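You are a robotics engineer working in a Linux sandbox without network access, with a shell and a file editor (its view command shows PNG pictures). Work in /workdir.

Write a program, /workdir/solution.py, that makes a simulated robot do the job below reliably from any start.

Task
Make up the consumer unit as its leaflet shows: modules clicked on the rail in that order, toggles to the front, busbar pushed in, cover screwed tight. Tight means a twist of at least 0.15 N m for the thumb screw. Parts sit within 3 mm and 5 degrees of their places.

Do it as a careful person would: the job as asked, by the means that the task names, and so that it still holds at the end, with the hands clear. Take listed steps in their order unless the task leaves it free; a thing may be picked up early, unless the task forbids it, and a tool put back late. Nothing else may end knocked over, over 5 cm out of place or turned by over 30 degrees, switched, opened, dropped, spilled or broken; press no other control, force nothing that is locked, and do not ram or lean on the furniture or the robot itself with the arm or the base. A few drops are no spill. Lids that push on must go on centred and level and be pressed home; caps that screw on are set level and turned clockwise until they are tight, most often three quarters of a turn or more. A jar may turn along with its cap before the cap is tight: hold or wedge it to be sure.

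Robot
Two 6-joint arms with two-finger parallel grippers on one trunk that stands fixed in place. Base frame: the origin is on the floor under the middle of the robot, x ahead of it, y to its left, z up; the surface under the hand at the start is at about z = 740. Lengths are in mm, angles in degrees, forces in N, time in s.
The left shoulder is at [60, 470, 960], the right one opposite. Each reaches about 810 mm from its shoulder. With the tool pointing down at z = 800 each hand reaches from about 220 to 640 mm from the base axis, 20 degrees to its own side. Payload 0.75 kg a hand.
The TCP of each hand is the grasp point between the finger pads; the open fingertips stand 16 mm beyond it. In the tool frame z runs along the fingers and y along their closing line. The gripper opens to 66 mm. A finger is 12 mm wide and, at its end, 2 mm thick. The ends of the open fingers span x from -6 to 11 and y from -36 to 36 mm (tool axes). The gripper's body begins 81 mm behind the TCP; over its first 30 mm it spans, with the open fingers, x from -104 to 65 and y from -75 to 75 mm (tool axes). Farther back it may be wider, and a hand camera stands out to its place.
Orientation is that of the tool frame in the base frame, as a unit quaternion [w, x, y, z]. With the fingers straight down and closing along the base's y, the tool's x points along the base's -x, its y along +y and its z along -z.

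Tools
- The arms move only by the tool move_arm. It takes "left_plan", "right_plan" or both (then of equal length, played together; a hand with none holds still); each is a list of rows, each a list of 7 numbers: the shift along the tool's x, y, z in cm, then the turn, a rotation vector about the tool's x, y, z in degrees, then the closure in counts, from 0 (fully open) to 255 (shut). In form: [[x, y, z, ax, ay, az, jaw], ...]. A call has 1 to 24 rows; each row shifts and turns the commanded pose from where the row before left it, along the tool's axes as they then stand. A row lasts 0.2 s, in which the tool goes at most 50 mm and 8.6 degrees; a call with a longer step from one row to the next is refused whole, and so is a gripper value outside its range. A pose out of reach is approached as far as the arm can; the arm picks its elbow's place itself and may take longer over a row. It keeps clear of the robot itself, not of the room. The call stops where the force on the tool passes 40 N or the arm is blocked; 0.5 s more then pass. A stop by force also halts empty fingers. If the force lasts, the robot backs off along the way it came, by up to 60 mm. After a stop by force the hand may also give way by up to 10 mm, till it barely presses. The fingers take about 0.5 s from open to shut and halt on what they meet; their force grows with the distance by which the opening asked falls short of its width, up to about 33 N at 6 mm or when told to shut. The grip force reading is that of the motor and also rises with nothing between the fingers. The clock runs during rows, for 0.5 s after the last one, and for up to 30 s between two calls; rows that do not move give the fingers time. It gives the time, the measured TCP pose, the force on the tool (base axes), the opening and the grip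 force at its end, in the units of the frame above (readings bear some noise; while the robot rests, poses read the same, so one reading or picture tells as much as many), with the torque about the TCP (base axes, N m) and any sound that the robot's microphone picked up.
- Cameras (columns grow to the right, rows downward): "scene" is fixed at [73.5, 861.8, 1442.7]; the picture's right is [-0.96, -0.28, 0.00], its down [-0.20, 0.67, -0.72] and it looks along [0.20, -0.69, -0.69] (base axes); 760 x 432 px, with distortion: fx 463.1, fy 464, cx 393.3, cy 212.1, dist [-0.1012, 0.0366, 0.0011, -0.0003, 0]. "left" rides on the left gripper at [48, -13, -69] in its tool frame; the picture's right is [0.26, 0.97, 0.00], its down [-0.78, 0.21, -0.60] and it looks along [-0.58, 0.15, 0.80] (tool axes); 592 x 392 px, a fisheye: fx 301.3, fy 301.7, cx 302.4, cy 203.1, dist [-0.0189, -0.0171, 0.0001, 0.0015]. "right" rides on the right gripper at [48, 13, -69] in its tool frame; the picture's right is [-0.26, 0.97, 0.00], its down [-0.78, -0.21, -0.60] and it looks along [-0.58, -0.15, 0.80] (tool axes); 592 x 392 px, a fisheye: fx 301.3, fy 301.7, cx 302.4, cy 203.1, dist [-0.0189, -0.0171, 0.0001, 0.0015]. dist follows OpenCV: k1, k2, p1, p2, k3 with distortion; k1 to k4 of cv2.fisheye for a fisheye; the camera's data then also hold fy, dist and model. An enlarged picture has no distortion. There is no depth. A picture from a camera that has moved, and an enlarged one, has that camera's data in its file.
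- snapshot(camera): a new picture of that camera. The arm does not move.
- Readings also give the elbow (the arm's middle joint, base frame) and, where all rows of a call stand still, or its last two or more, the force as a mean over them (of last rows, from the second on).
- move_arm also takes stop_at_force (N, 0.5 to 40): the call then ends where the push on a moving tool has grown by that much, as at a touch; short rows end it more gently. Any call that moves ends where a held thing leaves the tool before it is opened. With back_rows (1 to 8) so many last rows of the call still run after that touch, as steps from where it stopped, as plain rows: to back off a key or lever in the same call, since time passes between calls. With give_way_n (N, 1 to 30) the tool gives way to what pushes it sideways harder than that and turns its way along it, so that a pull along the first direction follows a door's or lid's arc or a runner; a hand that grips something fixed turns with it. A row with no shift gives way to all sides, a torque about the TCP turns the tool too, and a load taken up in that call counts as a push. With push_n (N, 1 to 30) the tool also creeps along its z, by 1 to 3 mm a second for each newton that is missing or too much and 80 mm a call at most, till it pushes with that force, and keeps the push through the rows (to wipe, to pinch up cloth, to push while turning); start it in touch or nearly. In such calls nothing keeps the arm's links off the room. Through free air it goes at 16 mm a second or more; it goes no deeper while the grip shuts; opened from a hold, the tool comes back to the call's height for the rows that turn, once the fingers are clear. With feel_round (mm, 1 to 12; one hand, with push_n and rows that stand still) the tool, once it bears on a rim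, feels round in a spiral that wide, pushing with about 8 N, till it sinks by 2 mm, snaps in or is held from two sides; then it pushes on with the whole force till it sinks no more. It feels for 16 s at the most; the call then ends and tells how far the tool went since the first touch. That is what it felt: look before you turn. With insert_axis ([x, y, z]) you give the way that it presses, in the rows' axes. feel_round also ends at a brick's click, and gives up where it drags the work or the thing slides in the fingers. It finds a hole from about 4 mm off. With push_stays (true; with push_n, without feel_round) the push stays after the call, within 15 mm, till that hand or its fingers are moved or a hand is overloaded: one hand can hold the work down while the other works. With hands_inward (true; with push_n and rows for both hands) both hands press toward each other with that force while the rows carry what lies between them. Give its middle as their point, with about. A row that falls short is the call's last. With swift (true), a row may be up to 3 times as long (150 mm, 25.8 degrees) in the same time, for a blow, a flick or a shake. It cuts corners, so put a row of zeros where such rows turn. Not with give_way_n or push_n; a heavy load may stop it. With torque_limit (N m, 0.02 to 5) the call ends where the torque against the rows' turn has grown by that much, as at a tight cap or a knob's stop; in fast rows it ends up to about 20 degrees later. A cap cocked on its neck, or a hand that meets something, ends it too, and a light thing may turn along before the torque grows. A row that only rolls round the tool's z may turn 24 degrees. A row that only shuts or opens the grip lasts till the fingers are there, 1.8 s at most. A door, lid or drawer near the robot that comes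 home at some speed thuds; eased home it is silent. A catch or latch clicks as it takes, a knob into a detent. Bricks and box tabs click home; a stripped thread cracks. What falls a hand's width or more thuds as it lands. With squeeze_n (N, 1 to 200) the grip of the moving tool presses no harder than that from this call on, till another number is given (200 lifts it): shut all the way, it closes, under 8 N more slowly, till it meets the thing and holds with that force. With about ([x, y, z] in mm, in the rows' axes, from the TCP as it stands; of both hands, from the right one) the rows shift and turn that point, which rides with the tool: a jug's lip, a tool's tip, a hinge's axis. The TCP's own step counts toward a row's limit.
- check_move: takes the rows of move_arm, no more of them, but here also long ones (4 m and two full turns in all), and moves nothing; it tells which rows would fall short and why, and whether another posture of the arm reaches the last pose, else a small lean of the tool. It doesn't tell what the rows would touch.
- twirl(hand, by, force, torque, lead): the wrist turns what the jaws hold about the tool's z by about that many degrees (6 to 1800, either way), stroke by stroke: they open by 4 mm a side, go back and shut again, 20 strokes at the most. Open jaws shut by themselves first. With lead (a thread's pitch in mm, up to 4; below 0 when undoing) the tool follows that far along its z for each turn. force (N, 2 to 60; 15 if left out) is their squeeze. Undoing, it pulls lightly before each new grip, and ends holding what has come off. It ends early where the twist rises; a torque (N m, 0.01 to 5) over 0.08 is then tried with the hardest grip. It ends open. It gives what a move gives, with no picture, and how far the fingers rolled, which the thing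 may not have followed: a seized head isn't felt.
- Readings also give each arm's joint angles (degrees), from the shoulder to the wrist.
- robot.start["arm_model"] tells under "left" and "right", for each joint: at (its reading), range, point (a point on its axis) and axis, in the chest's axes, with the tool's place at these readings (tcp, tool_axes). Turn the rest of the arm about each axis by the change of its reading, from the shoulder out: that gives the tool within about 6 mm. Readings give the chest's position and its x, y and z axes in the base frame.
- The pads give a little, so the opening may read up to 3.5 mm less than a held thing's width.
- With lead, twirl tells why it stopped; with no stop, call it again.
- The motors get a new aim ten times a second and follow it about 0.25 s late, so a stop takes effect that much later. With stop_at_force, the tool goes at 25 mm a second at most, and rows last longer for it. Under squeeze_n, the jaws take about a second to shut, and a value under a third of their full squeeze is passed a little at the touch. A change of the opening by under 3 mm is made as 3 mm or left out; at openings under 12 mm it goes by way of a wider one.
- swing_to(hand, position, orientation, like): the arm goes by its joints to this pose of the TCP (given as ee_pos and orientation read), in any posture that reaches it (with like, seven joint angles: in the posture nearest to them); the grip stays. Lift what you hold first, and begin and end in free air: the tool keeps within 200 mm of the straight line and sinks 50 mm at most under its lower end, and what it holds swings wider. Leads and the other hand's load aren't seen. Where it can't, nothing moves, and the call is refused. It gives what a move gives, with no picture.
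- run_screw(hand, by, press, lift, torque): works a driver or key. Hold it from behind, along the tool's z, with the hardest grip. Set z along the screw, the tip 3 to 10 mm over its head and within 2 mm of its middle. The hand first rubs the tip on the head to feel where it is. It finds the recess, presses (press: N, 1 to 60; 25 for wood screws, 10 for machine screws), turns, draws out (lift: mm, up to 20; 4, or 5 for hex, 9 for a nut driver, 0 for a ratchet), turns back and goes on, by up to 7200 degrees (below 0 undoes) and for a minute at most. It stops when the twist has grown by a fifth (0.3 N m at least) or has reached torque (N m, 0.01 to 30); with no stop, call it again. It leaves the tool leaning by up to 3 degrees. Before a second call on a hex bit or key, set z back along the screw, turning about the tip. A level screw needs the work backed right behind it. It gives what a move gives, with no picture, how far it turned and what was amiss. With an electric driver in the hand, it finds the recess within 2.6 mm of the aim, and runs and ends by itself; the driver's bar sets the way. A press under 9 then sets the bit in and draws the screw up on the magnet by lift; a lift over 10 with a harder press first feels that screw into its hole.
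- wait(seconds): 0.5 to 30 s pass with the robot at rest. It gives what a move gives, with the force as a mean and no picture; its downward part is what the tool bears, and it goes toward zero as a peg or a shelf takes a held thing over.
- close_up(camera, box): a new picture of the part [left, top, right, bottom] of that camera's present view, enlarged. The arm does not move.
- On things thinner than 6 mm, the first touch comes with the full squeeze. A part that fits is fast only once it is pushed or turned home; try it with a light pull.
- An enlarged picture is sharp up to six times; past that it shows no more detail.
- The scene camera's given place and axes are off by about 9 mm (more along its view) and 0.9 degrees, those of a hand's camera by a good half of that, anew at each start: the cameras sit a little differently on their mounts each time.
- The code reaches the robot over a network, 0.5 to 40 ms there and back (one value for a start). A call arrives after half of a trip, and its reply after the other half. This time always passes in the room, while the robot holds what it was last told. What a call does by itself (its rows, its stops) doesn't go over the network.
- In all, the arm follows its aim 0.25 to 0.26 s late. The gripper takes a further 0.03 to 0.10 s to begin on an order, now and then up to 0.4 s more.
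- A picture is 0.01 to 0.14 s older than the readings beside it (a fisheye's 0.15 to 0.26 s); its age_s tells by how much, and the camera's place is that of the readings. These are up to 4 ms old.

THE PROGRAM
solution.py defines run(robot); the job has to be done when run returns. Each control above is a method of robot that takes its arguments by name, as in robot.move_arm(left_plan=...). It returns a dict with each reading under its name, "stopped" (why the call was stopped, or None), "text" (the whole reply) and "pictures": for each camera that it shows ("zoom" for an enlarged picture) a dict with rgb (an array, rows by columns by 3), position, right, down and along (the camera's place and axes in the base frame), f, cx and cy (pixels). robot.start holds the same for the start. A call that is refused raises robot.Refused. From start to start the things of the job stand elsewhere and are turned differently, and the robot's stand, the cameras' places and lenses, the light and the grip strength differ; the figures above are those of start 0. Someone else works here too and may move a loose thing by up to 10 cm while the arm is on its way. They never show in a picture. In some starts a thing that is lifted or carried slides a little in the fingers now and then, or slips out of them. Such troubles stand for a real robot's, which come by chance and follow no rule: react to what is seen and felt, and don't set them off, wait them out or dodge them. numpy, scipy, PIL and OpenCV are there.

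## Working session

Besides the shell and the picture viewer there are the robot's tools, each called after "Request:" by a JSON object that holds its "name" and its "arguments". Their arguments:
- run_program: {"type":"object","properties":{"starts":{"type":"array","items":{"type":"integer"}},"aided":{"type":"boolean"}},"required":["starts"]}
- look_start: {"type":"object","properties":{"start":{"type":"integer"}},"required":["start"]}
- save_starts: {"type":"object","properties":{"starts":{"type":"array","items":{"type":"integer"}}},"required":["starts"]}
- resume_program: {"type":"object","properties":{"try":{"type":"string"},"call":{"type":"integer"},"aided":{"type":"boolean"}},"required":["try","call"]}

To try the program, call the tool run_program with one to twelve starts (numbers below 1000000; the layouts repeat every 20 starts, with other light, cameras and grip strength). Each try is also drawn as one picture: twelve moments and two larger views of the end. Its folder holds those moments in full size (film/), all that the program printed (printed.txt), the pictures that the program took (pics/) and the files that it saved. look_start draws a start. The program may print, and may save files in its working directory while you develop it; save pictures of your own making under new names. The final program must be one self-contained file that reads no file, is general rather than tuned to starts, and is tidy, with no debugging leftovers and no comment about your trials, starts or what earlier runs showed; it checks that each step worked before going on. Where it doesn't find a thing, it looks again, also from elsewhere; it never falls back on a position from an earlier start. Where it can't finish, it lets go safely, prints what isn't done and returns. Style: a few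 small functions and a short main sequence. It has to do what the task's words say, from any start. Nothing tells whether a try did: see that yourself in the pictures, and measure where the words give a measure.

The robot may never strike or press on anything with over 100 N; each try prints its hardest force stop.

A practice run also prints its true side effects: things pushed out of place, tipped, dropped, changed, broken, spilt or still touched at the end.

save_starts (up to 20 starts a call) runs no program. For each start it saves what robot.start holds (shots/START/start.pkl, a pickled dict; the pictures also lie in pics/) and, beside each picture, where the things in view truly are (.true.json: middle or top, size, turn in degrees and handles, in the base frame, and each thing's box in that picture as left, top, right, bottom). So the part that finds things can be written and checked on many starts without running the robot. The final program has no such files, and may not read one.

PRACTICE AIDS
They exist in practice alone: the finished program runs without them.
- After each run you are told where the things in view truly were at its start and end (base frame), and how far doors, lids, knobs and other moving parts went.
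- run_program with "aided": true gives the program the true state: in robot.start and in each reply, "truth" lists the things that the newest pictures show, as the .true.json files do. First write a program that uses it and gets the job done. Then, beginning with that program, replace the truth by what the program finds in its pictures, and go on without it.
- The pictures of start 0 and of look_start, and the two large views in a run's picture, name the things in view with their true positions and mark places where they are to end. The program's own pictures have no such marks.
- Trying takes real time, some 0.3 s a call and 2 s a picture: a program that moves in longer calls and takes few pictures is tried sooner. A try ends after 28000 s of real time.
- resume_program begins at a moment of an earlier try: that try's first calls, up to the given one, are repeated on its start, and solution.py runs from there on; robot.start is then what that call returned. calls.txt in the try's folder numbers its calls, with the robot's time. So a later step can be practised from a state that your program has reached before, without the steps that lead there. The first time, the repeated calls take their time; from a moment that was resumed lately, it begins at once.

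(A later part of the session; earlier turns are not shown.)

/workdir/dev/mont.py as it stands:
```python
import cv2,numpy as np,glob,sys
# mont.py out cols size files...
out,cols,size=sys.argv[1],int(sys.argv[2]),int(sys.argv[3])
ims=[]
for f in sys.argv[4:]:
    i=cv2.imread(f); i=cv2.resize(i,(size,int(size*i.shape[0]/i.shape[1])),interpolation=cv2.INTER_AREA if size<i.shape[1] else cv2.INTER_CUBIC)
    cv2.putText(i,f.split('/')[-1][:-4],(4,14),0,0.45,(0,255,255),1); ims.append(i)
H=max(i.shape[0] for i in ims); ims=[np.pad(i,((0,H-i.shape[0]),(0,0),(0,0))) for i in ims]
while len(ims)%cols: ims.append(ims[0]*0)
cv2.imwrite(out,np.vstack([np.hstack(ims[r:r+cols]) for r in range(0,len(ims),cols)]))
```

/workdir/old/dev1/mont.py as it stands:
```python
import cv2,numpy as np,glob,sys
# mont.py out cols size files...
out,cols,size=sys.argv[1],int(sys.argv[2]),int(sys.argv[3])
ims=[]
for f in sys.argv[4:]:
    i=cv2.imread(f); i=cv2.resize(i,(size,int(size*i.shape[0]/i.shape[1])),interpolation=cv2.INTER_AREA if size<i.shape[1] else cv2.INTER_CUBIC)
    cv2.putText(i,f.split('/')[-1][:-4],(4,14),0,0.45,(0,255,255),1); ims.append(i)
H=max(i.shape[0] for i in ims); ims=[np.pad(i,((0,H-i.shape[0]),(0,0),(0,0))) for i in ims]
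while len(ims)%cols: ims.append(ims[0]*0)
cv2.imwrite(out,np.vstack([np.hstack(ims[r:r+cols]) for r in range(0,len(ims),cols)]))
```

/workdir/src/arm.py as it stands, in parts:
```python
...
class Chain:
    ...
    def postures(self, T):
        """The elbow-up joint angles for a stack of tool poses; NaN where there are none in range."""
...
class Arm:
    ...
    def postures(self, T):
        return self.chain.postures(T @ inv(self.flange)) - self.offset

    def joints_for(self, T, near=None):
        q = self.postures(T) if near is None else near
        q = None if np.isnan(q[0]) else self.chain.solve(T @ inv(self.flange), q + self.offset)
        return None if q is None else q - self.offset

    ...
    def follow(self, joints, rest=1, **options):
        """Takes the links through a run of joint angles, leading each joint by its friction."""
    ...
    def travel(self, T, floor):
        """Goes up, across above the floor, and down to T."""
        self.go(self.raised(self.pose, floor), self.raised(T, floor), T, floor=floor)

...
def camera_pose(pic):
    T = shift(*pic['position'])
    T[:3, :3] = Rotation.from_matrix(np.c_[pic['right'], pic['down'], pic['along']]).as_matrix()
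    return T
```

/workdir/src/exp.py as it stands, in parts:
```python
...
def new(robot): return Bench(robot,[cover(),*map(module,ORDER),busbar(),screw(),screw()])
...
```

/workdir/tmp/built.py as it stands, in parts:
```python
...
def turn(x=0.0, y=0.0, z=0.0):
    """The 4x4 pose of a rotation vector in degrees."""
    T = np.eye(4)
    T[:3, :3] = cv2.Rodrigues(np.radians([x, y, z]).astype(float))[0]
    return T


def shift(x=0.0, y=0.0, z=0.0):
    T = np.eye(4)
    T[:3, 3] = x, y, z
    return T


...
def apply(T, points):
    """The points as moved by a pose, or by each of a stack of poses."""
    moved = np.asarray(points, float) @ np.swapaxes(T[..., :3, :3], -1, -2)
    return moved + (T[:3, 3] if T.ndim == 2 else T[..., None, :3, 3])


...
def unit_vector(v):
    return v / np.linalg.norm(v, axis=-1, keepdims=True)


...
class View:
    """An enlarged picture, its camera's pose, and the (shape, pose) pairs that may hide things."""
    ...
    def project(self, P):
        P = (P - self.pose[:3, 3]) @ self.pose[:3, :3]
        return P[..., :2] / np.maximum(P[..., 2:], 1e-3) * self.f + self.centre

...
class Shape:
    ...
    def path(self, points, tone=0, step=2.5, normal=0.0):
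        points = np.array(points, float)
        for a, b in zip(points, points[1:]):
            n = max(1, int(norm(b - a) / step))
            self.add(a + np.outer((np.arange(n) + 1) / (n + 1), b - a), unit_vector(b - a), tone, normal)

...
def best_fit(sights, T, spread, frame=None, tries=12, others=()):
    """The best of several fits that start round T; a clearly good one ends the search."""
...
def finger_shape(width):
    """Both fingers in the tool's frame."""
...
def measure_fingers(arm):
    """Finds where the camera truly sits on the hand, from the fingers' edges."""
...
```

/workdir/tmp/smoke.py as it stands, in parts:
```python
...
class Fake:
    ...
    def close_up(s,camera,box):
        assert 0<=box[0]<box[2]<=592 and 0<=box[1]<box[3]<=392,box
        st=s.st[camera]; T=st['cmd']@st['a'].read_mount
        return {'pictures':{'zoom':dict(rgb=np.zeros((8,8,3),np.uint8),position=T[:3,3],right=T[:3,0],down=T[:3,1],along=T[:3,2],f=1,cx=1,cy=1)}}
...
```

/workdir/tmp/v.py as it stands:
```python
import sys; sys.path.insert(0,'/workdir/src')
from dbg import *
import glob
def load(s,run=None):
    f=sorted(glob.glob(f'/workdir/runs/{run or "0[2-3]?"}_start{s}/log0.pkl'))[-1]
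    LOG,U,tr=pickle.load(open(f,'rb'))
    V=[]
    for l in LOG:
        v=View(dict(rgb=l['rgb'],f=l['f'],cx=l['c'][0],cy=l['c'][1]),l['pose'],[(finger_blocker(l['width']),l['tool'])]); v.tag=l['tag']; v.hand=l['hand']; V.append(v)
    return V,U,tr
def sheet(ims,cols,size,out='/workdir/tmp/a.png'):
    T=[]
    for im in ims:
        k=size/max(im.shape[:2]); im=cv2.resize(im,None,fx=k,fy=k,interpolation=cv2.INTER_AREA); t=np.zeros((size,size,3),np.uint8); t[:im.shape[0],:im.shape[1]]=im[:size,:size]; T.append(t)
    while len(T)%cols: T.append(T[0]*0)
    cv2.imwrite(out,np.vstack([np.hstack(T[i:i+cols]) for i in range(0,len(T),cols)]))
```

```bash
cd /workdir; for s in 21 27; do echo "== $s"; sed -n '/STEP 10/,$p' runs/035_start$s/dev.log | grep -v ^found | cut -c1-150 | head -150 | awk '{print}' | grep -v "refind unit\|  stroke 0.0" | head -105; done
```

```text
== 21
STEP 10 push the busbar in
TAKE busbar left [512.97 334.28 749.91   0.     0.   -89.58] tool z [-0.  0. -1.] (13.5, 42, 0.0, True) t 860.5
  refind busbar 0.76 [ 1.48 -1.17 -2.19  0.38 -0.51 -0.33] 119
  settled [-0.8   0.25 -0.49  0.08  0.2   0.35]
  held busbar 0.85 [ 0.25 -0.24 -4.1  -0.18 -0.2   2.19] w 13.2 120
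  grip vs plan [ 0.14  0.34 -4.67 -0.19  0.44  2.3 ]
  held busbar 0.84 [-0.05 -0.14  0.08  2.22  0.04 -0.09] w 13.2 121
 off [-0.49  1.18 72.85 -1.23 -0.31  0.37]
  held busbar 0.89 [ 0.1  -0.09 -0.2   0.31 -0.5  -0.14] w 13.2 123
 off [ 0.02  0.47 35.47 -0.17 -0.56  0.29]
  held busbar 0.81 [ 0.06 -0.2  -0.34 -0.52 -0.43  0.21] w 13.2 125
 off [-0.15 -0.38 12.87  0.6  -0.39 -0.9 ]
 settled [-0.16  0.56  7.35  0.03 -0.15  0.04] 896.6
 touch [ 2.77  3.13  6.65  0.95 -1.01 -0.19] [3.6, -2.3, 1.8] 899.2
  held busbar 0.82 [-0.03 -0.13  0.2   0.18  0.59 -0.22] w 13.2 127
 off [ 3.72  3.76  7.13  0.7  -0.49  0.09]
 settled [ 0.8  -0.16  6.87 -0.1  -0.12  0.11] 906.3
 touch [ 3.87  3.77  7.27  0.89 -0.9  -0.06] [1.5, 0.5, 0.3] 908.8
  held busbar 0.83 [-0.08  0.08 -0.04  0.15  0.09 -0.42] w 13.2 129
 off [ 5.65  5.58  8.09  0.79 -0.92  0.49]
 settled [ 0.42 -0.25  6.68 -0.01 -0.07 -0.19] 913.9
 touch [ 0.95  0.04  2.4   0.05 -0.18 -0.16] [1.9, -3.3, 8.9] 916.5
  held busbar 0.84 [ 0.05 -0.17 -0.02 -0.24 -0.1   0.12] w 13.2 131
 off [-0.45 -0.73  1.32  0.37 -0.13 -0.32]
  refind busbar 0.78 [ 0.61  0.89 -1.33 -0.26 -0.63  1.61] 134
 bar [ 16.66 -51.92  29.46   0.77  -0.33   1.47] tip [ 21.76 -65.86  73.15] [1.6, -1.7, 7.0]
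  refind busbar 0.73 [-0.08  0.79 -1.17  0.95 -1.06  0.37] 136
 bar [ 16.65 -51.47  28.92   1.72   0.72   1.84] tip [ 19.25 -64.    36.14] [-0.4, 0.6, -9.3]
  refind busbar 0.73 [ 1.32 -1.02 -1.19  0.69 -1.48  0.28] 138
 bar [ 16.99 -50.04  28.77   1.53   0.72   0.32] tip [ 21.84 -58.35  37.  ] [-7.1, 7.6, 1.6]
  refind busbar 0.73 [ 0.31  0.75 -0.71  0.61 -0.77  0.05] 140
 bar [ 16.66 -46.43  29.36   0.79   0.5    0.05] tip [ 21.68 -54.53  35.71] [-6.7, 6.9, 3.9]
  refind busbar 0.76 [ 0.92 -0.13 -0.75  0.15 -0.24  0.1 ] 142
 bar [ 16.97 -40.51  29.7    0.33  -0.06   0.08] tip [ 24.23 -48.33  36.87] [-6.8, 7.7, 2.9]
  refind busbar 0.81 [ 1.23 -0.44  0.78 -0.24 -0.76 -0.12] 144
 bar [ 16.86 -37.01  29.57   0.7   -0.2   -0.2 ] tip [ 22.44 -44.93  34.75] [-7.1, 8.6, 2.4]
  refind busbar 0.90 [-0.51  2.01  1.31 -0.35  0.01 -0.25] 146
 bar [ 14.93 -33.16  31.9   -0.18  -0.2   -0.12] tip [ 23.48 -41.04  36.2 ] [-13.1, 0.4, -7.1]
TROUBLE the busbar did not go in 960.0
  refind busbar 0.83 [ 0.03 -1.48 -0.57  0.79  1.02  0.08] 148
 bar [ 15.76 -33.87  32.18  -1.21   0.51   0.05] tip [ 20.5  -67.9   73.85] [1.6, -2.0, 6.3]
  refind busbar 0.89 [ 0.02 -1.13 -0.58  0.96 -0.17 -0.58] 150
 bar [ 17.18 -33.64  30.9   -1.14   1.56  -0.56] tip [ 19.87 -44.9   36.46] [-6.3, 4.7, 5.6]
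  refind busbar 0.90 [-0.88  0.95 -0.61 -0.28  0.01 -0.26] 152
 bar [ 16.86 -33.59  29.41   0.09  -0.27  -0.31] tip [ 21.15 -41.22  35.29] [-9.3, 7.9, 3.9]
  refind busbar 0.88 [ 0.24 -1.2  -0.03  0.91 -0.04 -0.43] 154
 bar [ 17.64 -33.4   30.03  -0.03   0.93  -0.35] tip [ 22.72 -41.14  35.79] [-11.5, 8.4, 2.8]
  refind busbar 0.90 [-0.24  0.14 -0.7  -0.04 -0.04 -0.25] 156
 bar [ 17.7  -33.5   29.08   0.    -0.06  -0.26] tip [ 23.2  -41.11  35.59] [-12.4, 8.7, 2.2]
  refind busbar 0.88 [ 0.08 -2.06  0.08  0.64 -0.01 -0.28] 158
 bar [ 19.73 -33.47  29.77   0.08   0.6   -0.48] tip [ 24.58 -41.07  35.79] [-10.7, 4.7, 6.0]
  refind busbar 0.91 [-0.02  1.38  0.31  0.15  0.17 -0.39] 160
 bar [ 18.28 -33.29  31.17  -0.2    0.13  -0.23] tip [ 21.04 -40.83  35.08] [-12.9, -4.7, -8.3]
CHECKPOINT 11 call 566
STEP 11 put the cover on
TAKE cover left [369.58 558.58 749.91   0.     0.   -90.3 ] tool z [-0.  0. -1.] (10, 30, 0, True) t 993.1
  refind cover 0.85 [ 1.15  0.04 -1.26  0.27  0.13  0.17] 161
  settled [-0.58 -0.55 -0.84  0.05  0.37 -0.23]
TROUBLE the fingers missed the cover part 1007.7
TAKE cover left [370.73 558.62 748.65   0.27   0.13 -90.13] tool z [-0.  0. -1.] (10, 30, 0, True) t 1011.5
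  refind cover 0.85 [ 0.18  1.76  0.81 -0.08  0.17 -0.17] 162
  settled [ 0.1   0.61 -0.97  0.24  0.08  0.17]
  held cover 0.83 [ 0.54  3.38  5.21 -3.9   1.79 -0.45] w 12.0 163
  grip vs plan [-1.08 -0.22 -3.62  1.71 -3.66 -0.32]
  held cover 0.84 [-2.49  1.    2.12 -0.71 -2.7   0.24] w 12.0 164
 off [-5.42  2.23 80.76  2.78  1.78 -0.21]
  held cover 0.84 [0.42 0.06 0.55 0.03 0.59 0.02] w 12.0 166
 off [ 0.75  2.58 51.41  0.06 -0.01 -0.32]
  held cover 0.83 [ 0.1   0.04  0.13  0.01  0.23 -0.04] w 12.0 168
 off [ 0.27  0.42 31.98 -0.29  0.18  0.24]
 settled [ 0.08 -0.31 21.79 -0.27  0.17  0.15] 1036.8
 touch [ 0.55 -0.33  2.92 -0.27  0.06  0.16] [2.1, -0.8, 4.1] 1041.9
  held cover 0.79 [ 0.34 -0.77 -0.05  0.84  0.3   0.39] w 12.0 170
 off [ 0.71 -1.44  3.87 -0.75 -0.55 -0.15]
 slid [ 0.4   1.52  0.24  0.35 -0.24  0.41] [10.0, -1.4, -3.4]
  held cover 0.81 [2.5  0.07 0.8  0.02 1.92 0.4 ] w 12.2 172
 off [ 0.71 -1.54 -0.04 -1.68 -0.19 -0.24]
 slid [ 1.12  1.99  3.77  1.1  -0.5  -0.33] [11.9, -3.0, -5.6]
  held cover 0.84 [ 0.55  0.21  0.38 -0.5   0.46  0.26] w 12.2 174
 off [ 0.71  1.36  3.73  0.63  0.05 -0.62]
  refind cover 0.77 [-1.38  0.65  0.01  0.02  0.28  0.53] 176
 cover [ 0.35  1.84  6.05  0.85  0.26 -0.17]
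TROUBLE the cover does not sit right 1055.9
TROUBLE no way to grip the cover part was found 1192.3
TROUBLE no way to grip the cover part was found 1352.2
TROUBLE no way to grip the cover part was found 1515.2
TROUBLE no way to grip the cover part was found 1671.7
TROUBLE no way to grip the cover part was found 1828.9
FAILED put the cover on
== 27
STEP 10 push the busbar in
TAKE busbar left [502.66 198.51 749.6   -0.     0.   -87.5 ] tool z [-0. -0. -1.] (13.5, 42, 0.0, True) t 1751.4
  refind busbar 0.71 [ 1.11 -0.94 -1.99  0.34 -0.65  0.07] 237
  settled [-0.37  0.89 -1.39  0.09  0.17  0.23]
TROUBLE the fingers missed the busbar part 1769.4
TAKE busbar left [503.77 197.57 747.61   0.34  -0.65 -87.43] tool z [ 0.01  0.01 -1.  ] (13.5, 42, 0.0, True) t 1773.3
  refind busbar 0.74 [-5.91 -0.13 -0.57  0.36  0.16 -0.01] 238
  settled [ 0.    0.53  0.84  0.14  0.02 -0.05]
  held busbar 0.82 [-0.12  0.28 -1.46 -1.13 -2.56 -0.21] w 12.9 239
  grip vs plan [ 1.05 -0.18 -0.68 -1.23  2.49 -0.14]
  held busbar 0.77 [ 0.22 -0.44 -0.48  1.17  1.34  0.21] w 12.9 240
 off [-1.72  1.95 72.39 -0.28  1.23 -0.24]
  held busbar 0.89 [ 0.15 -0.59 -1.69  2.2  -0.27 -0.09] w 12.9 242
 off [ 0.83 -1.12 37.68 -2.54 -0.22  0.4 ]
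  held busbar 0.83 [ 0.   -0.01  0.24  0.15  0.54 -0.06] w 12.9 244
 off [ 0.45  0.63 12.17 -0.32  0.49  0.33]
 settled [ 0.13 -0.51  7.22  0.14 -0.02 -0.  ] 1804.7
 touch [ 3.3   1.37  7.22  0.63 -0.85 -0.05] [-3.0, 2.1, 0.5] 1807.2
  held busbar 0.84 [-0.37  0.07  0.45  0.39  1.07 -0.24] w 12.9 246
 off [ 4.38  2.18  8.94  0.31 -0.11  0.12]
 settled [-0.97 -0.13  7.23 -0.13  0.18 -0.13] 1813.0
 touch [-0.89  0.12  2.49 -0.   -0.01 -0.18] [1.0, -3.0, 7.2] 1815.6
  held busbar 0.87 [ 0.37 -0.1  -0.45 -0.12 -0.32  0.27] w 12.9 248
 off [-3.43 -0.46  1.68 -0.02 -0.41 -0.37]
 settled [-0.51 -0.36  6.12 -0.19  0.15  0.09] 1823.4
 touch [ 0.92  0.41  4.57  0.13 -0.52  0.04] [4.5, -6.7, 1.2] 1826.0
  held busbar 0.87 [ 0.09 -0.08 -0.34  0.14  0.    0.18] w 12.9 250
 off [ 0.92  0.33  5.99 -0.02 -0.62 -0.22]
 settled [ 0.84 -0.21  7.49 -0.08  0.04  0.1 ] 1832.7
 touch [ 0.2  -0.83  2.21 -0.29  0.35  0.12] [-1.8, 1.9, 8.0] 1835.2
  held busbar 0.86 [ 0.01  0.01 -0.06 -0.24 -0.16  0.07] w 12.9 252
 off [ 0.02 -1.74  1.55 -0.08 -0.02 -0.  ]
  refind busbar 0.74 [ 0.38  0.34 -0.36 -4.65 -2.44  0.4 ] 255
 bar [ 18.71 -53.02  33.21   2.04  -5.     0.15] tip [ 19.86 -66.54  76.05] [2.6, -2.1, 6.4]
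TROUBLE the busbar lies askew 1846.1
  refind busbar 0.76 [ 3.42  0.4  -0.    5.38 -3.62  0.45] 257
 bar [ 18.06 -52.58  28.76   3.63   0.9    0.25] tip [ 12.96 -69.7   69.85] [1.2, -2.8, 6.5]
  refind busbar 0.75 [-0.1  -0.8   0.84 -0.05  0.06 -0.17] 259
 bar [ 18.2  -52.67  28.6    3.63   0.74   0.09] tip [ 16.45 -64.66  34.76] [-2.0, 1.0, -8.7]
  refind busbar 0.75 [ 0.27 -0.03 -0.83  0.36 -0.12  0.38] 261
 bar [ 18.23 -51.28  29.39   0.15   0.4    0.4 ] tip [ 17.28 -59.33  36.68] [-5.7, 10.9, 1.7]
  refind busbar 0.73 [ 1.56  0.16 -0.72  0.37 -0.29  0.03] 263
 bar [ 18.08 -45.74  29.08   0.31   0.35  -0.03] tip [ 17.03 -53.77  36.32] [-6.4, 11.3, 1.8]
  refind busbar 0.79 [ 0.28  0.07 -0.8  -0.19 -0.08  0.02] 265
 bar [ 18.03 -42.15  29.25  -0.07  -0.09  -0.12] tip [ 16.99 -49.86  36.15] [-4.1, 5.7, 4.0]
  refind busbar 0.92 [13.15  1.82  0.43 -0.08 -0.13 -0.02] 267
 bar [ 16.96 -23.87  30.53   0.07  -0.03   0.27] tip [ 18.67 -44.78  34.9 ] [-6.0, 10.0, 3.8]
  refind busbar 0.94 [ 0.04 -1.65 -0.67  0.11  0.44 -0.25] 269
 bar [ 18.58 -33.54  29.68  -0.58   0.09  -0.27] tip [ 22.07 -40.87  36.02] [-12.3, 3.2, -6.9]
CHECKPOINT 11 call 1070
STEP 11 put the cover on
TAKE cover left [356.06 446.5  749.6   -0.     0.   -87.2 ] tool z [-0. -0. -1.] (10, 30, 0, True) t 1958.0
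  refind cover 0.85 [-0.71 -1.01 -0.8   0.18  0.33 -0.42] 270
  settled [-0.36 -0.35 -0.42 -0.07 -0.01 -0.06]
  held cover 0.87 [-1.28  1.41  3.87 -1.59  0.62 -0.09] w 11.5 271
  grip vs plan [-0.19 -2.33 -0.04  0.56 -1.6  -0.15]
  held cover 0.85 [ 0.28 -0.88 -1.36  0.94 -0.01  0.27] w 11.5 272
 off [-4.66  2.29 82.09  0.88  0.19  0.  ]
  held cover 0.86 [ 0.87 -0.02  1.16  0.03  1.18  0.14] w 11.5 274
 off [-0.45 -2.56 51.65 -0.97 -0.09 -0.55]
  held cover 0.86 [-0.35  0.03 -0.63  0.06 -0.45 -0.01] w 11.5 276
 off [ 1.18  0.44 30.99 -0.02  0.17  0.04]
 settled [-0.54 -0.17 22.06 -0.11  0.1  -0.11] 1994.7
 touch [ 2.7   3.87 17.92  1.25 -0.94 -0.14] [0.8, -0.1, 3.0] 1999.9
  held cover 0.87 [-0.39  0.32  0.03 -0.36 -0.71 -0.02] w 11.5 278
 off [ 2.15  4.75 18.09  1.88 -0.49  0.01]
 slid [ 1.31  0.24  3.17  0.2  -0.08 -0.1 ] [-2.7, 1.7, 3.1]
  held cover 0.85 [ 0.26 -0.11  0.13  0.49  0.49 -0.17] w 11.5 280
 off [ 1.57  0.75  5.4  -0.27 -0.52  0.29]
 slid [ 1.47  2.38  4.54  0.34 -0.54  0.16] [9.3, -4.9, -3.9]
  held cover 0.88 [ 0.41 -0.28 -1.    0.43  0.47  0.17] w 11.5 282
 off [ 1.21  0.52  4.87 -0.16 -0.78 -0.04]
 slid [ 1.7   2.    8.26  0.76 -0.75 -0.07] [5.2, -2.8, -5.1]
  held cover 0.89 [ 0.07  0.04  0.21  0.07  0.25 -0.04] w 11.5 284
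 off [ 1.78  2.    9.14  0.5  -0.82 -0.18]
  held cover 0.86 [ 0.    0.5   1.28 -0.84 -0.52  0.09] w 11.8 286
 off [ 6.25  9.4  43.78  2.69 -0.74 -0.45]
 settled [-0.23  0.44 23.22 -0.18 -0.24  0.  ] 2028.4
 touch [ 0.66 -0.38  4.88 -0.39 -0.45 -0.05] [1.6, -1.0, 4.8] 2033.6
  held cover 0.87 [-0.04 -0.09 -0.29 -0.02 -0.26  0.08] w 11.8 288
 off [-0.42 -1.87  4.25 -0.31 -0.14  0.17]
 slid [ 0.73  1.35  2.01  0.42 -0.34 -0.06] [-3.2, 4.7, 3.9]
  held cover 0.81 [ 1.65 -0.06 -0.34  0.32  1.27  0.01] w 11.8 290
 off [ 0.81 -0.56  2.09 -0.85 -0.57 -0.04]
  refind cover 0.82 [-0.86  0.49 -2.37  0.43  0.36  0.09] 292
 cover [ 0.89 -0.12  0.95 -1.32 -0.12  0.25]
CHECKPOINT 12 call 1109
STEP 12 stand the right screw
TAKE screw left [510.5   40.16 751.6    0.    -0.   152.42] tool z [ 0.23 -0.12 -0.97] (22.6, 36, 1.0, True) t 2045.7
  refind screw 0.85 [ 0.63 -0.15  2.13 -0.07 -0.15 -0.83] 294
  settled [ 0.98 -0.19 -0.05 -0.21  0.01 -0.1 ]
  held screw 0.84 [0.4  0.31 1.31 0.05 0.27 0.3 ] w 21.3 295
  grip vs plan [-0.96 -0.    2.6   0.22  0.36  0.21]
  held screw 0.89 [-0.05  0.06 -0.05 -0.02 -0.13  0.37] w 21.3 296
 off [-0.04 -2.01 43.08  0.65  0.04 -0.22]
  held screw 0.89 [ 0.06 -0.07 -0.09  0.26  0.09  0.44] w 21.3 298
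 off [ 0.94  0.91 22.34  0.01 -0.32 -0.52]
  held screw 0.91 [-0.03 -0.01  0.1   0.1  -0.02  0.24] w 21.3 300
 off [-2.16  0.81 13.56  0.34  0.13 -0.96]
 settled [ 0.64 -0.52 12.9   0.1  -0.21 -0.13] 2095.5
 touch [ 4.74  1.7  11.28  0.97 -1.67 -0.25] [0.8, -2.6, 5.1] 2098.9
 slid [ 1.3  -2.09  0.78  0.06 -0.84 -0.71] [-10.5, 15.0, 5.7]
 press 8 [ 1.21 -1.91  0.7   0.06 -0.79 -0.61] [-4.8, 6.9, 14.5] snap
 pull 2.0814624606390453 [-0.48 -2.18  2.88 -0.48 -0.05  0.24] [-1.1, -0.4, -9.0]
CHECKPOINT 13 call 1139
```

```bash
cd /workdir
cat > solution.py <<'E'
import sys; sys.path.insert(0,'/workdir/src')
from exp import *
def run(robot):
    b=new(robot); L=b.left; rng=np.random.default_rng(0)
    b.right.travel(b.PARKED['right'],880)
    measure_fingers(L)
    eye=np.array(robot.start['pictures']['scene']['position']); out=[]
    Ts=np.array([shift(*rng.uniform([250,250,1000],[420,560,1150]))@turn(z=rng.uniform(-180,180))@turn(y=180-rng.uniform(0,95))@turn(z=rng.uniform(-180,180)) for _ in range(40000)])
    q=L.postures(Ts); ok=np.isfinite(q).all(1)&(np.abs(q[:,3])<100)&(q[:,4]>20); Ts=Ts[ok]
    ray=unit_vector(eye-apply(Ts,[[0,0,-110]])[:,0])
    for k,s in (1,1),(1,-1),(0,1),(0,-1):
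        c=s*(Ts[:,:3,k]*ray).sum(1); T=Ts[c.argmax()]; print(k,s,c.max())
        L.follow(list(np.linspace(L.q,L.joints_for(T),20)[1:]))
        sc=robot.start['pictures']['scene']; C=camera_pose(sc); P=apply(inv(C)@L.pose,[0,0,-90]); uv=P[:2]/P[2]*sc['f']+[sc['cx'],sc['cy']]; h=min(200,170*sc['f']/P[2])
        uv=np.clip(uv,h,np.array([760,432])-h)
        pic=robot.close_up(camera='scene',box=[int(v) for v in (*(uv-h),*(uv+h))])['pictures']['zoom']
        out.append((dict(pic),L.pose))
    pickle.dump(out,open('hand.pkl','wb'))
E
```

```text
(no output)
```

Request:
{"name": "run_program", "arguments": {"starts": [0], "aided": true}}

```text
start 0: the program ran to its end; ended at 35 s after 15 calls; force stops 0; side effects: none; picture: runs/036_start0/film.png
truly, at the start (base frame, mm): consumer unit middle [303.0, 163.0, 779.0], turned -91.0 degrees; comb busbar middle [453.0, 191.0, 756.0], turned -91.0 degrees; unit cover middle [317.0, 448.0, 778.0], turned -91.0 degrees; red main switch middle [406.0, -28.0, 785.0], turned -91.0 degrees; black trip switch middle [270.0, -77.0, 785.0], turned -91.0 degrees; blue breaker middle [404.0, -138.0, 785.0], turned -91.0 degrees; yellow breaker middle [403.0, -233.0, 785.0], turned -91.0 degrees; blue breaker middle [269.0, -187.0, 785.0], turned -91.0 degrees; green breaker middle [405.0, -88.0, 785.0], turned -91.0 degrees; yellow breaker middle [271.0, -17.0, 785.0], turned -91.0 degrees; green breaker middle [269.0, -137.0, 785.0], turned -91.0 degrees; blank module middle [404.0, -188.0, 781.0], turned -91.0 degrees; thumb screw middle [447.0, 86.0, 765.0], turned -91.0 degrees; thumb screw middle [471.0, 34.0, 760.0], turned -124.0 degrees; consumer unit kit board middle [333.0, 163.0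, 751.0], turned -91.0 degrees; consumer unit leaflet middle [649.0, 110.0, 873.0], turned -89.0 degrees
truly, at the end (base frame, mm): consumer unit middle [303.0, 163.0, 779.0], turned -91.0 degrees; comb busbar middle [453.0, 191.0, 756.0], turned -91.0 degrees; unit cover middle [317.0, 448.0, 778.0], turned -91.0 degrees; red main switch middle [406.0, -28.0, 785.0], turned -91.0 degrees; black trip switch middle [270.0, -77.0, 785.0], turned -91.0 degrees; blue breaker middle [404.0, -138.0, 785.0], turned -91.0 degrees; yellow breaker middle [403.0, -233.0, 785.0], turned -91.0 degrees; blue breaker middle [269.0, -187.0, 785.0], turned -91.0 degrees; green breaker middle [405.0, -88.0, 785.0], turned -91.0 degrees; yellow breaker middle [271.0, -17.0, 785.0], turned -91.0 degrees; green breaker middle [269.0, -137.0, 785.0], turned -91.0 degrees; blank module middle [404.0, -188.0, 781.0], turned -91.0 degrees; thumb screw middle [447.0, 86.0, 765.0], turned -91.0 degrees; thumb screw middle [471.0, 34.0, 760.0], turned -124.0 degrees
1 1 0.9998673864237007
1 -1 0.9999008594393763
0 1 0.999758221769153
0 -1 0.9999274541359682
```

```bash
cd /workdir/tmp/a; cat > ../h1.py <<'E'
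from v import *
out=pickle.load(open('/workdir/runs/036_start0/hand.pkl','rb')); ims=[]
for i,(pic,T) in enumerate(out):
    v=View(pic,camera_pose(pic)); 
    T2,s=best_fit([(v,finger_shape(65.9))],T,(15,15,15,2,2,2),tries=300); print(s,gap(T,T2)); out[i]=(pic,T2)
    im=np.ascontiguousarray((255*(v.rgb[:,:,::-1]/255.)**.5).astype(np.uint8)); im=cv2.resize(im,None,fx=1.3,fy=1.3)
    def pt(P): return tuple(np.int32(v.project(apply(T2,P))*1.3))
    for a in range(-120,121,20):
        A,B=([a,0,20],[a,0,-220]) if i<2 else ([0,a,20],[0,a,-220]); cv2.line(im,pt(A),pt(B),(0,255,255) if a else (0,0,255),1); cv2.putText(im,str(a),pt(A),0,.4,(0,0,255))
    for z in range(-220,21,20):
        A,B=([-120,0,z],[120,0,z]) if i<2 else ([0,-120,z],[0,120,z]); cv2.line(im,pt(A),pt(B),(0,255,255) if z else (0,0,255),1); cv2.putText(im,str(z),pt(B),0,.4,(255,0,0))
    for p in apply(np.eye(4),finger_shape(65.9).P): cv2.circle(im,pt(p),1,(0,255,0),-1)
    ims.append(im)
sheet(ims,2,770)
E
python3 ../h1.py
```

```text
0.8651105787640928 [ 4.44 -4.65 -4.07 -0.22  2.05 -2.71]
0.7821068008309835 [-9.92 15.83 16.98  0.14  0.5   3.51]
0.8962767144706786 [ 7.5  -7.98 -0.07 -1.87  1.6  -2.12]
0.8317810687066156 [ 10.81 -12.81 -13.36   1.77   1.72  -1.02]
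```

View /workdir/tmp/a.png

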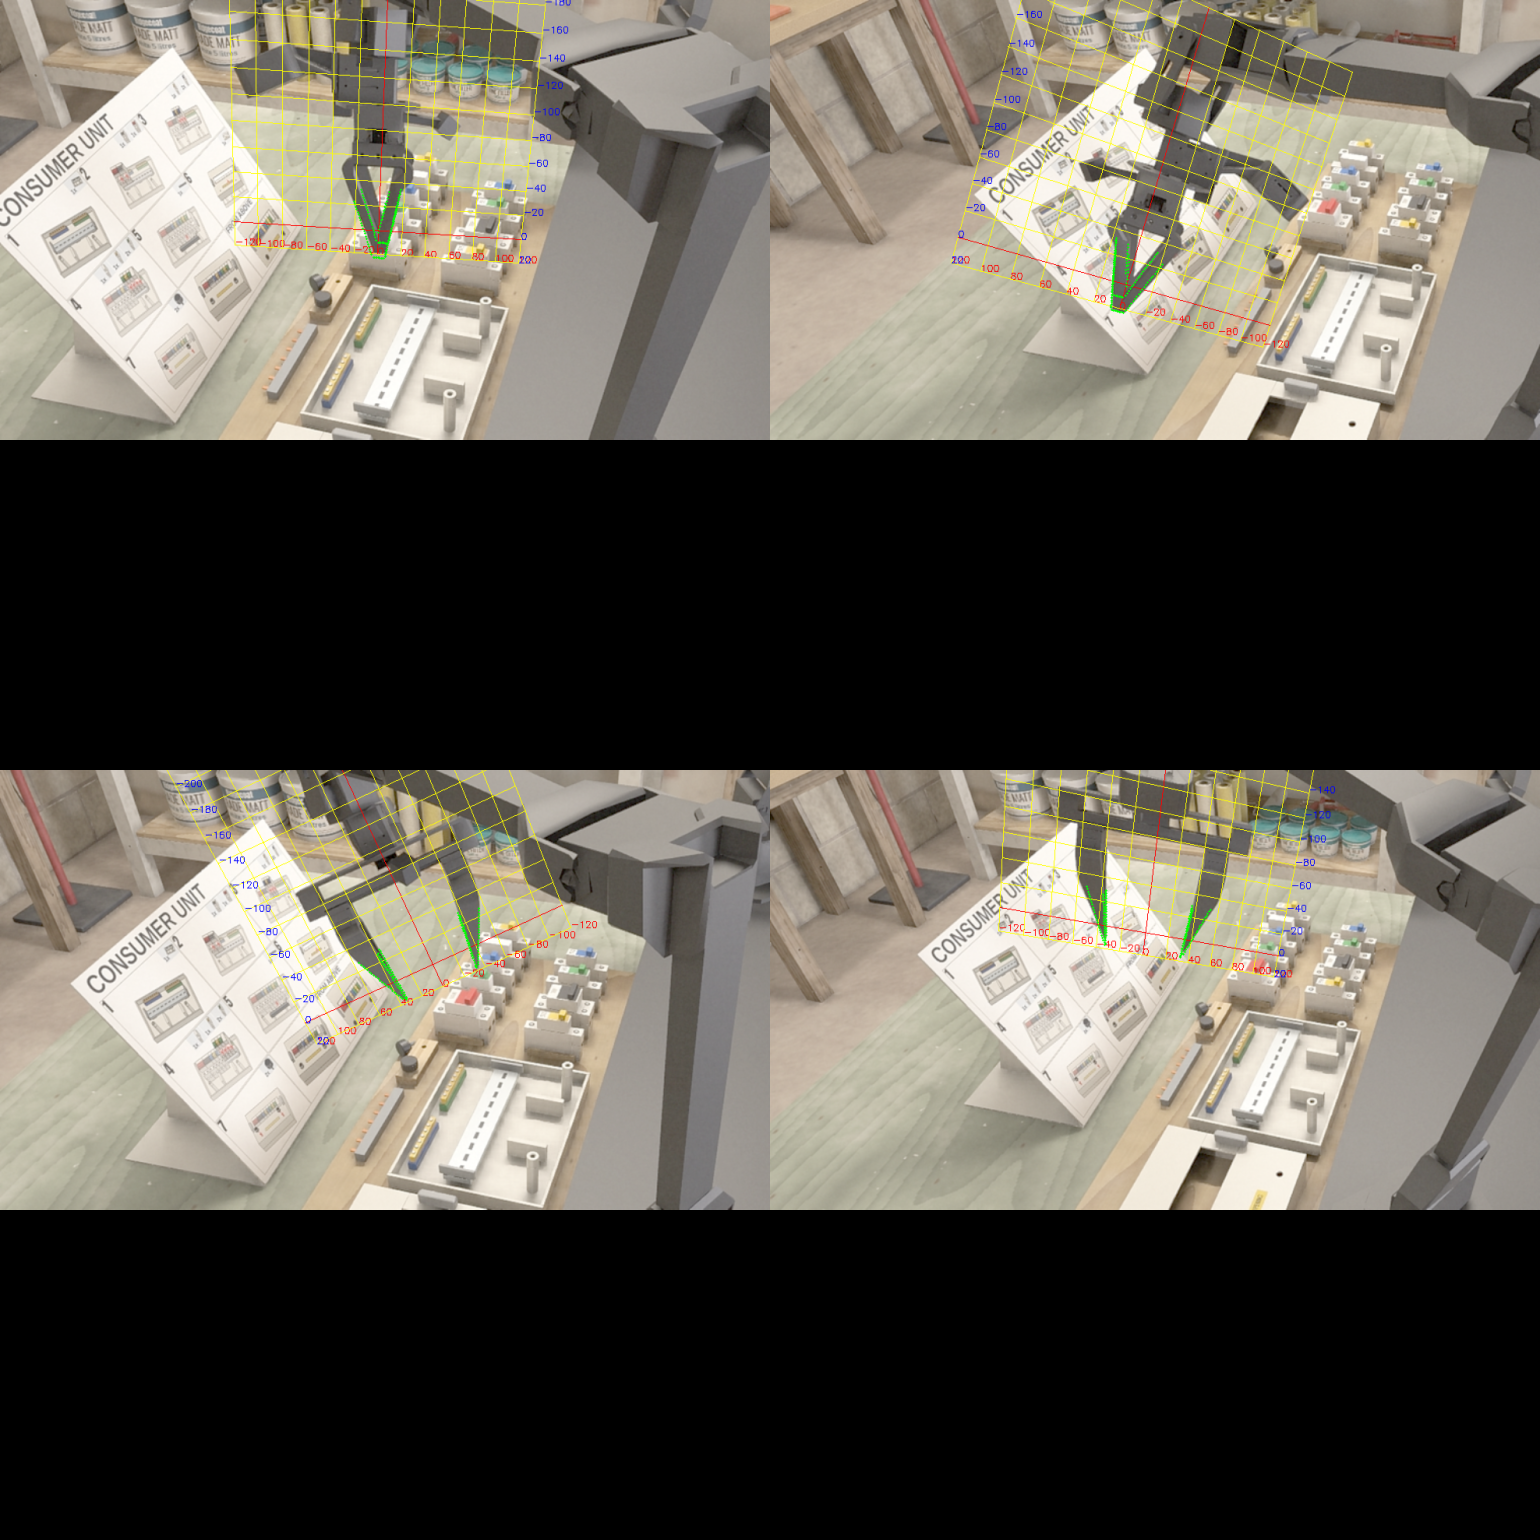

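```bash
cd /workdir; grep -E "slid|press 16" runs/035_start34/dev.log | cut -c1-100 | head -40; echo; cat tmp/clk.py; ls runs/035_start21/pics | wc -l; ls runs/035_start21/ov | grep -n "busbar" | head -20; cat tmp/bb2.py
```

```text
 slid [ 1.96  2.73  5.85  0.65 -0.43 -0.6 ] [6.3, -6.0, 5.1]
 press 16 [ 1.93  2.59  4.68  1.   -0.72 -0.21] [1.6, -2.6, 17.1] 
 slid [ 1.62  0.47  0.98  0.57 -0.2  -0.16] [3.7, -3.4, 8.7]
 press 16 [ 2.78  0.09 -1.7   0.99 -0.99 -0.36] [-0.2, 0.6, 21.1] 
 slid [ 2.19  4.    5.25  0.77 -0.57 -0.25] [6.3, -6.5, 2.7]
 press 16 [ 3.06  3.43  3.88  1.12 -1.28 -0.45] [3.5, -4.7, 19.9] 
 slid [ 3.53  3.3   5.14  0.76 -0.86 -0.31] [5.6, -5.9, 6.4]
 press 16 [ 3.64  3.15  3.89  1.29 -1.43  0.39] [4.5, -4.6, 20.5] 
 slid [ 3.5   3.32  5.27  0.8  -0.88 -0.43] [5.9, -6.2, 3.5]
 press 16 [ 3.67  2.67  4.03  0.92 -1.08 -0.27] [1.0, -2.9, 14.7] 
 slid [ 0.97  3.3   4.1   0.8  -0.34  0.12] [7.2, -5.4, 0.9]
 press 16 [ 1.96  2.87  3.95  0.95 -1.01  0.07] [7.6, -5.8, 13.9] 
 slid [ 3.07  0.8  -0.94  0.3  -0.69  0.14] [5.4, -5.6, 0.9]
 press 16 [ 2.77  0.22 -2.24  0.57 -0.88  0.14] [4.7, -5.7, 15.5] 
 slid [ 1.84  2.74  4.81  0.51 -0.44 -0.02] [7.0, -5.1, 2.0]
 press 16 [ 1.79  2.28  3.4   1.07 -0.68  0.23] [4.5, -2.9, 17.7] 
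 slid [ 1.56  2.89  5.13  0.62 -0.66 -0.56] [5.3, -4.8, 4.2]
 press 16 [ 1.8   2.84  4.14  0.98 -0.82 -0.11] [6.1, -4.8, 17.2] 
 slid [ 1.83  3.2   4.7   0.75 -0.72 -0.5 ] [5.7, -4.6, 4.9]
 press 16 [ 2.38  3.21  4.29  1.11 -1.32 -0.52] [-2.2, 0.7, 15.8] 
 slid [ 1.46  0.35  0.89  0.26 -0.4  -0.06] [1.6, -3.4, 7.6]
 press 16 [ 1.77  0.22 -0.94  0.63 -0.63 -0.16] [-1.5, -1.2, 21.0] 
 slid [ 3.1   1.1   0.77  0.64 -0.81 -0.11] [2.7, -3.1, 9.7]
 press 16 [ 3.07  0.69 -0.54  0.91 -0.98 -0.04] [1.0, 0.1, 19.6] 
 slid [ 1.99 -0.1  -0.18  0.62 -0.52 -0.04] [-1.2, -2.5, 2.5]
 press 16 [ 2.39 -0.49 -0.92  0.6  -0.64 -0.16] [1.9, -1.1, 19.5] 
 slid [ 1.98  2.98  5.33  0.51 -0.62 -0.23] [5.5, -3.7, 2.4]
 press 16 [ 1.82  2.84  4.36  0.56 -0.77 -0.08] [3.5, -3.5, 14.8] 
 slid [ 1.74  1.76  4.82  0.55 -0.87 -0.24] [4.5, -2.2, -1.2]
 press 16 [ 1.99  2.15  4.48  1.08 -1.02 -0.  ] [5.1, -4.2, 17.8] 
 slid [ 1.33  3.01  5.    0.59 -0.48 -0.53] [7.0, -6.2, 2.5]
 press 16 [ 1.62  2.79  4.43  1.16 -1.   -0.38] [4.3, -2.8, 19.2] 
 slid [ 1.93  0.52 -0.73  0.77 -0.64 -0.17] [2.7, -3.3, 7.4]
 press 16 [ 2.36  0.67 -2.18  1.07 -0.88 -0.06] [-0.5, -0.1, 20.4] 
 slid [ 2.41  0.45 -0.46  0.38 -0.62 -0.03] [1.5, -5.4, 8.5]
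 press 16 [ 2.66 -0.   -1.75  0.85 -1.07 -0.07] [0.8, -3.5, 20.4] 
 slid [ 3.    0.24 -0.15  0.46 -0.54 -0.16] [2.9, -5.7, 6.7]
 press 16 [ 3.01  0.26 -1.24  0.65 -0.68 -0.16] [-2.8, 0.4, 19.2] 
 slid [ 2.64  0.01  0.59  0.52 -0.43 -0.25] [1.5, -3.5, 8.5]
 press 16 [ 2.87 -0.63 -0.92  1.09 -0.94 -0.39] [-4.1, -1.9, 22.0] 

import re,sys,glob,numpy as np
def vec(s): return np.array([float(x) for x in re.findall(r'-?\d+\.?\d*',s)])
for r in sys.argv[1:]:
    L=open(f'/workdir/runs/{r}/dev.log').read().split('\n'); print('==',r); out=[]; name=''
    for i,l in enumerate(L):
        if l.startswith('STEP'):
            if out: print(name,' | '.join(out[:7]),'(%d)'%len(out) if len(out)>7 else '')
            out=[]; name=l.split()[4][:3] if 'click' in l else None
        if name and l.startswith(' touch') and L[i-1].startswith(' off'):
            j=i+1; s=vec(l.split(']')[0])
            if L[j].startswith(' slid'): s=vec(L[j].split(']')[0]); j+=1
            P=[]
            while L[j].startswith(' press'): P.append(L[j]); j+=1
            last=vec(P[-1].split(']')[0]) if P else None
            out.append('%.1f,%.1f,%.1f'%tuple(s[:3])+(' S%d(%.1f)'%(last[0],last[1]) if P and 'snap' in P[-1] else ' x(%.1f)'%last[1] if P else ' -'))
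    if out: print(name,' | '.join(out[:7]),'(%d)'%len(out) if len(out)>7 else '')
514
119:119_busbar.jpg
134:134_busbar.jpg
136:136_busbar.jpg
138:138_busbar.jpg
140:140_busbar.jpg
142:142_busbar.jpg
144:144_busbar.jpg
146:146_busbar.jpg
148:148_busbar.jpg
150:150_busbar.jpg
152:152_busbar.jpg
154:154_busbar.jpg
156:156_busbar.jpg
158:158_busbar.jpg
160:160_busbar.jpg
import sys; sys.path.insert(0,'/workdir/src')
from dbg import *
v=pic('runs/018_start19/pics/323_zoom'); sh=busbar_shape()
T,sc=fit([(v,sh)],shift(438.95,366.68,733.15)@turn(-2.3,-3,0)@turn(z=-91.6),(8,8,5,2,2,3))
T1,sc1=best_fit([(v,sh)],shift(439.5,363.2,741.66)@turn(-3,-3,0)@turn(z=-91.6),(1,1,.3,1,1,1),tries=20); print(sc,pv(T),sc1,pv(T1))
ims=[cv2.resize(draw(v,[(sh,X)])[:,180:480],None,fx=2,fy=2,interpolation=cv2.INTER_CUBIC) for X in(T,T1)]
cv2.imwrite('tmp/a.png',np.hstack(ims))
```

```bash
cd /workdir; python3 dev/mont.py tmp/m.jpg 2 760 runs/035_start21/ov/119_busbar.jpg runs/035_start21/ov/131_held.jpg runs/035_start21/ov/134_busbar.jpg runs/035_start27/ov/237_busbar.jpg; grep -n close_up runs/035_start21/calls.txt | tail -3; sed -n 1,5p runs/035_start21/calls.txt; cat runs/035_start21/pics/$(ls runs/035_start21/pics | grep json | tail -1)
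```

```text
873:873 1824.7 s close_up
875:875 1826.6 s close_up
877:877 1828.9 s close_up
1 3.7 s move_arm
2 5.1 s move_arm
3 5.1 s close_up
4 6.5 s move_arm
5 6.5 s close_up
{"position": [375.3, -42.2, 1091.2], "right": [0.9056, 0.4162, 0.0816], "down": [0.3508, -0.843, 0.4078], "along": [0.2386, -0.3407, -0.9094], "f": 364.3, "cx": 301.7, "cy": 433.7, "age_s": 0.228}
```

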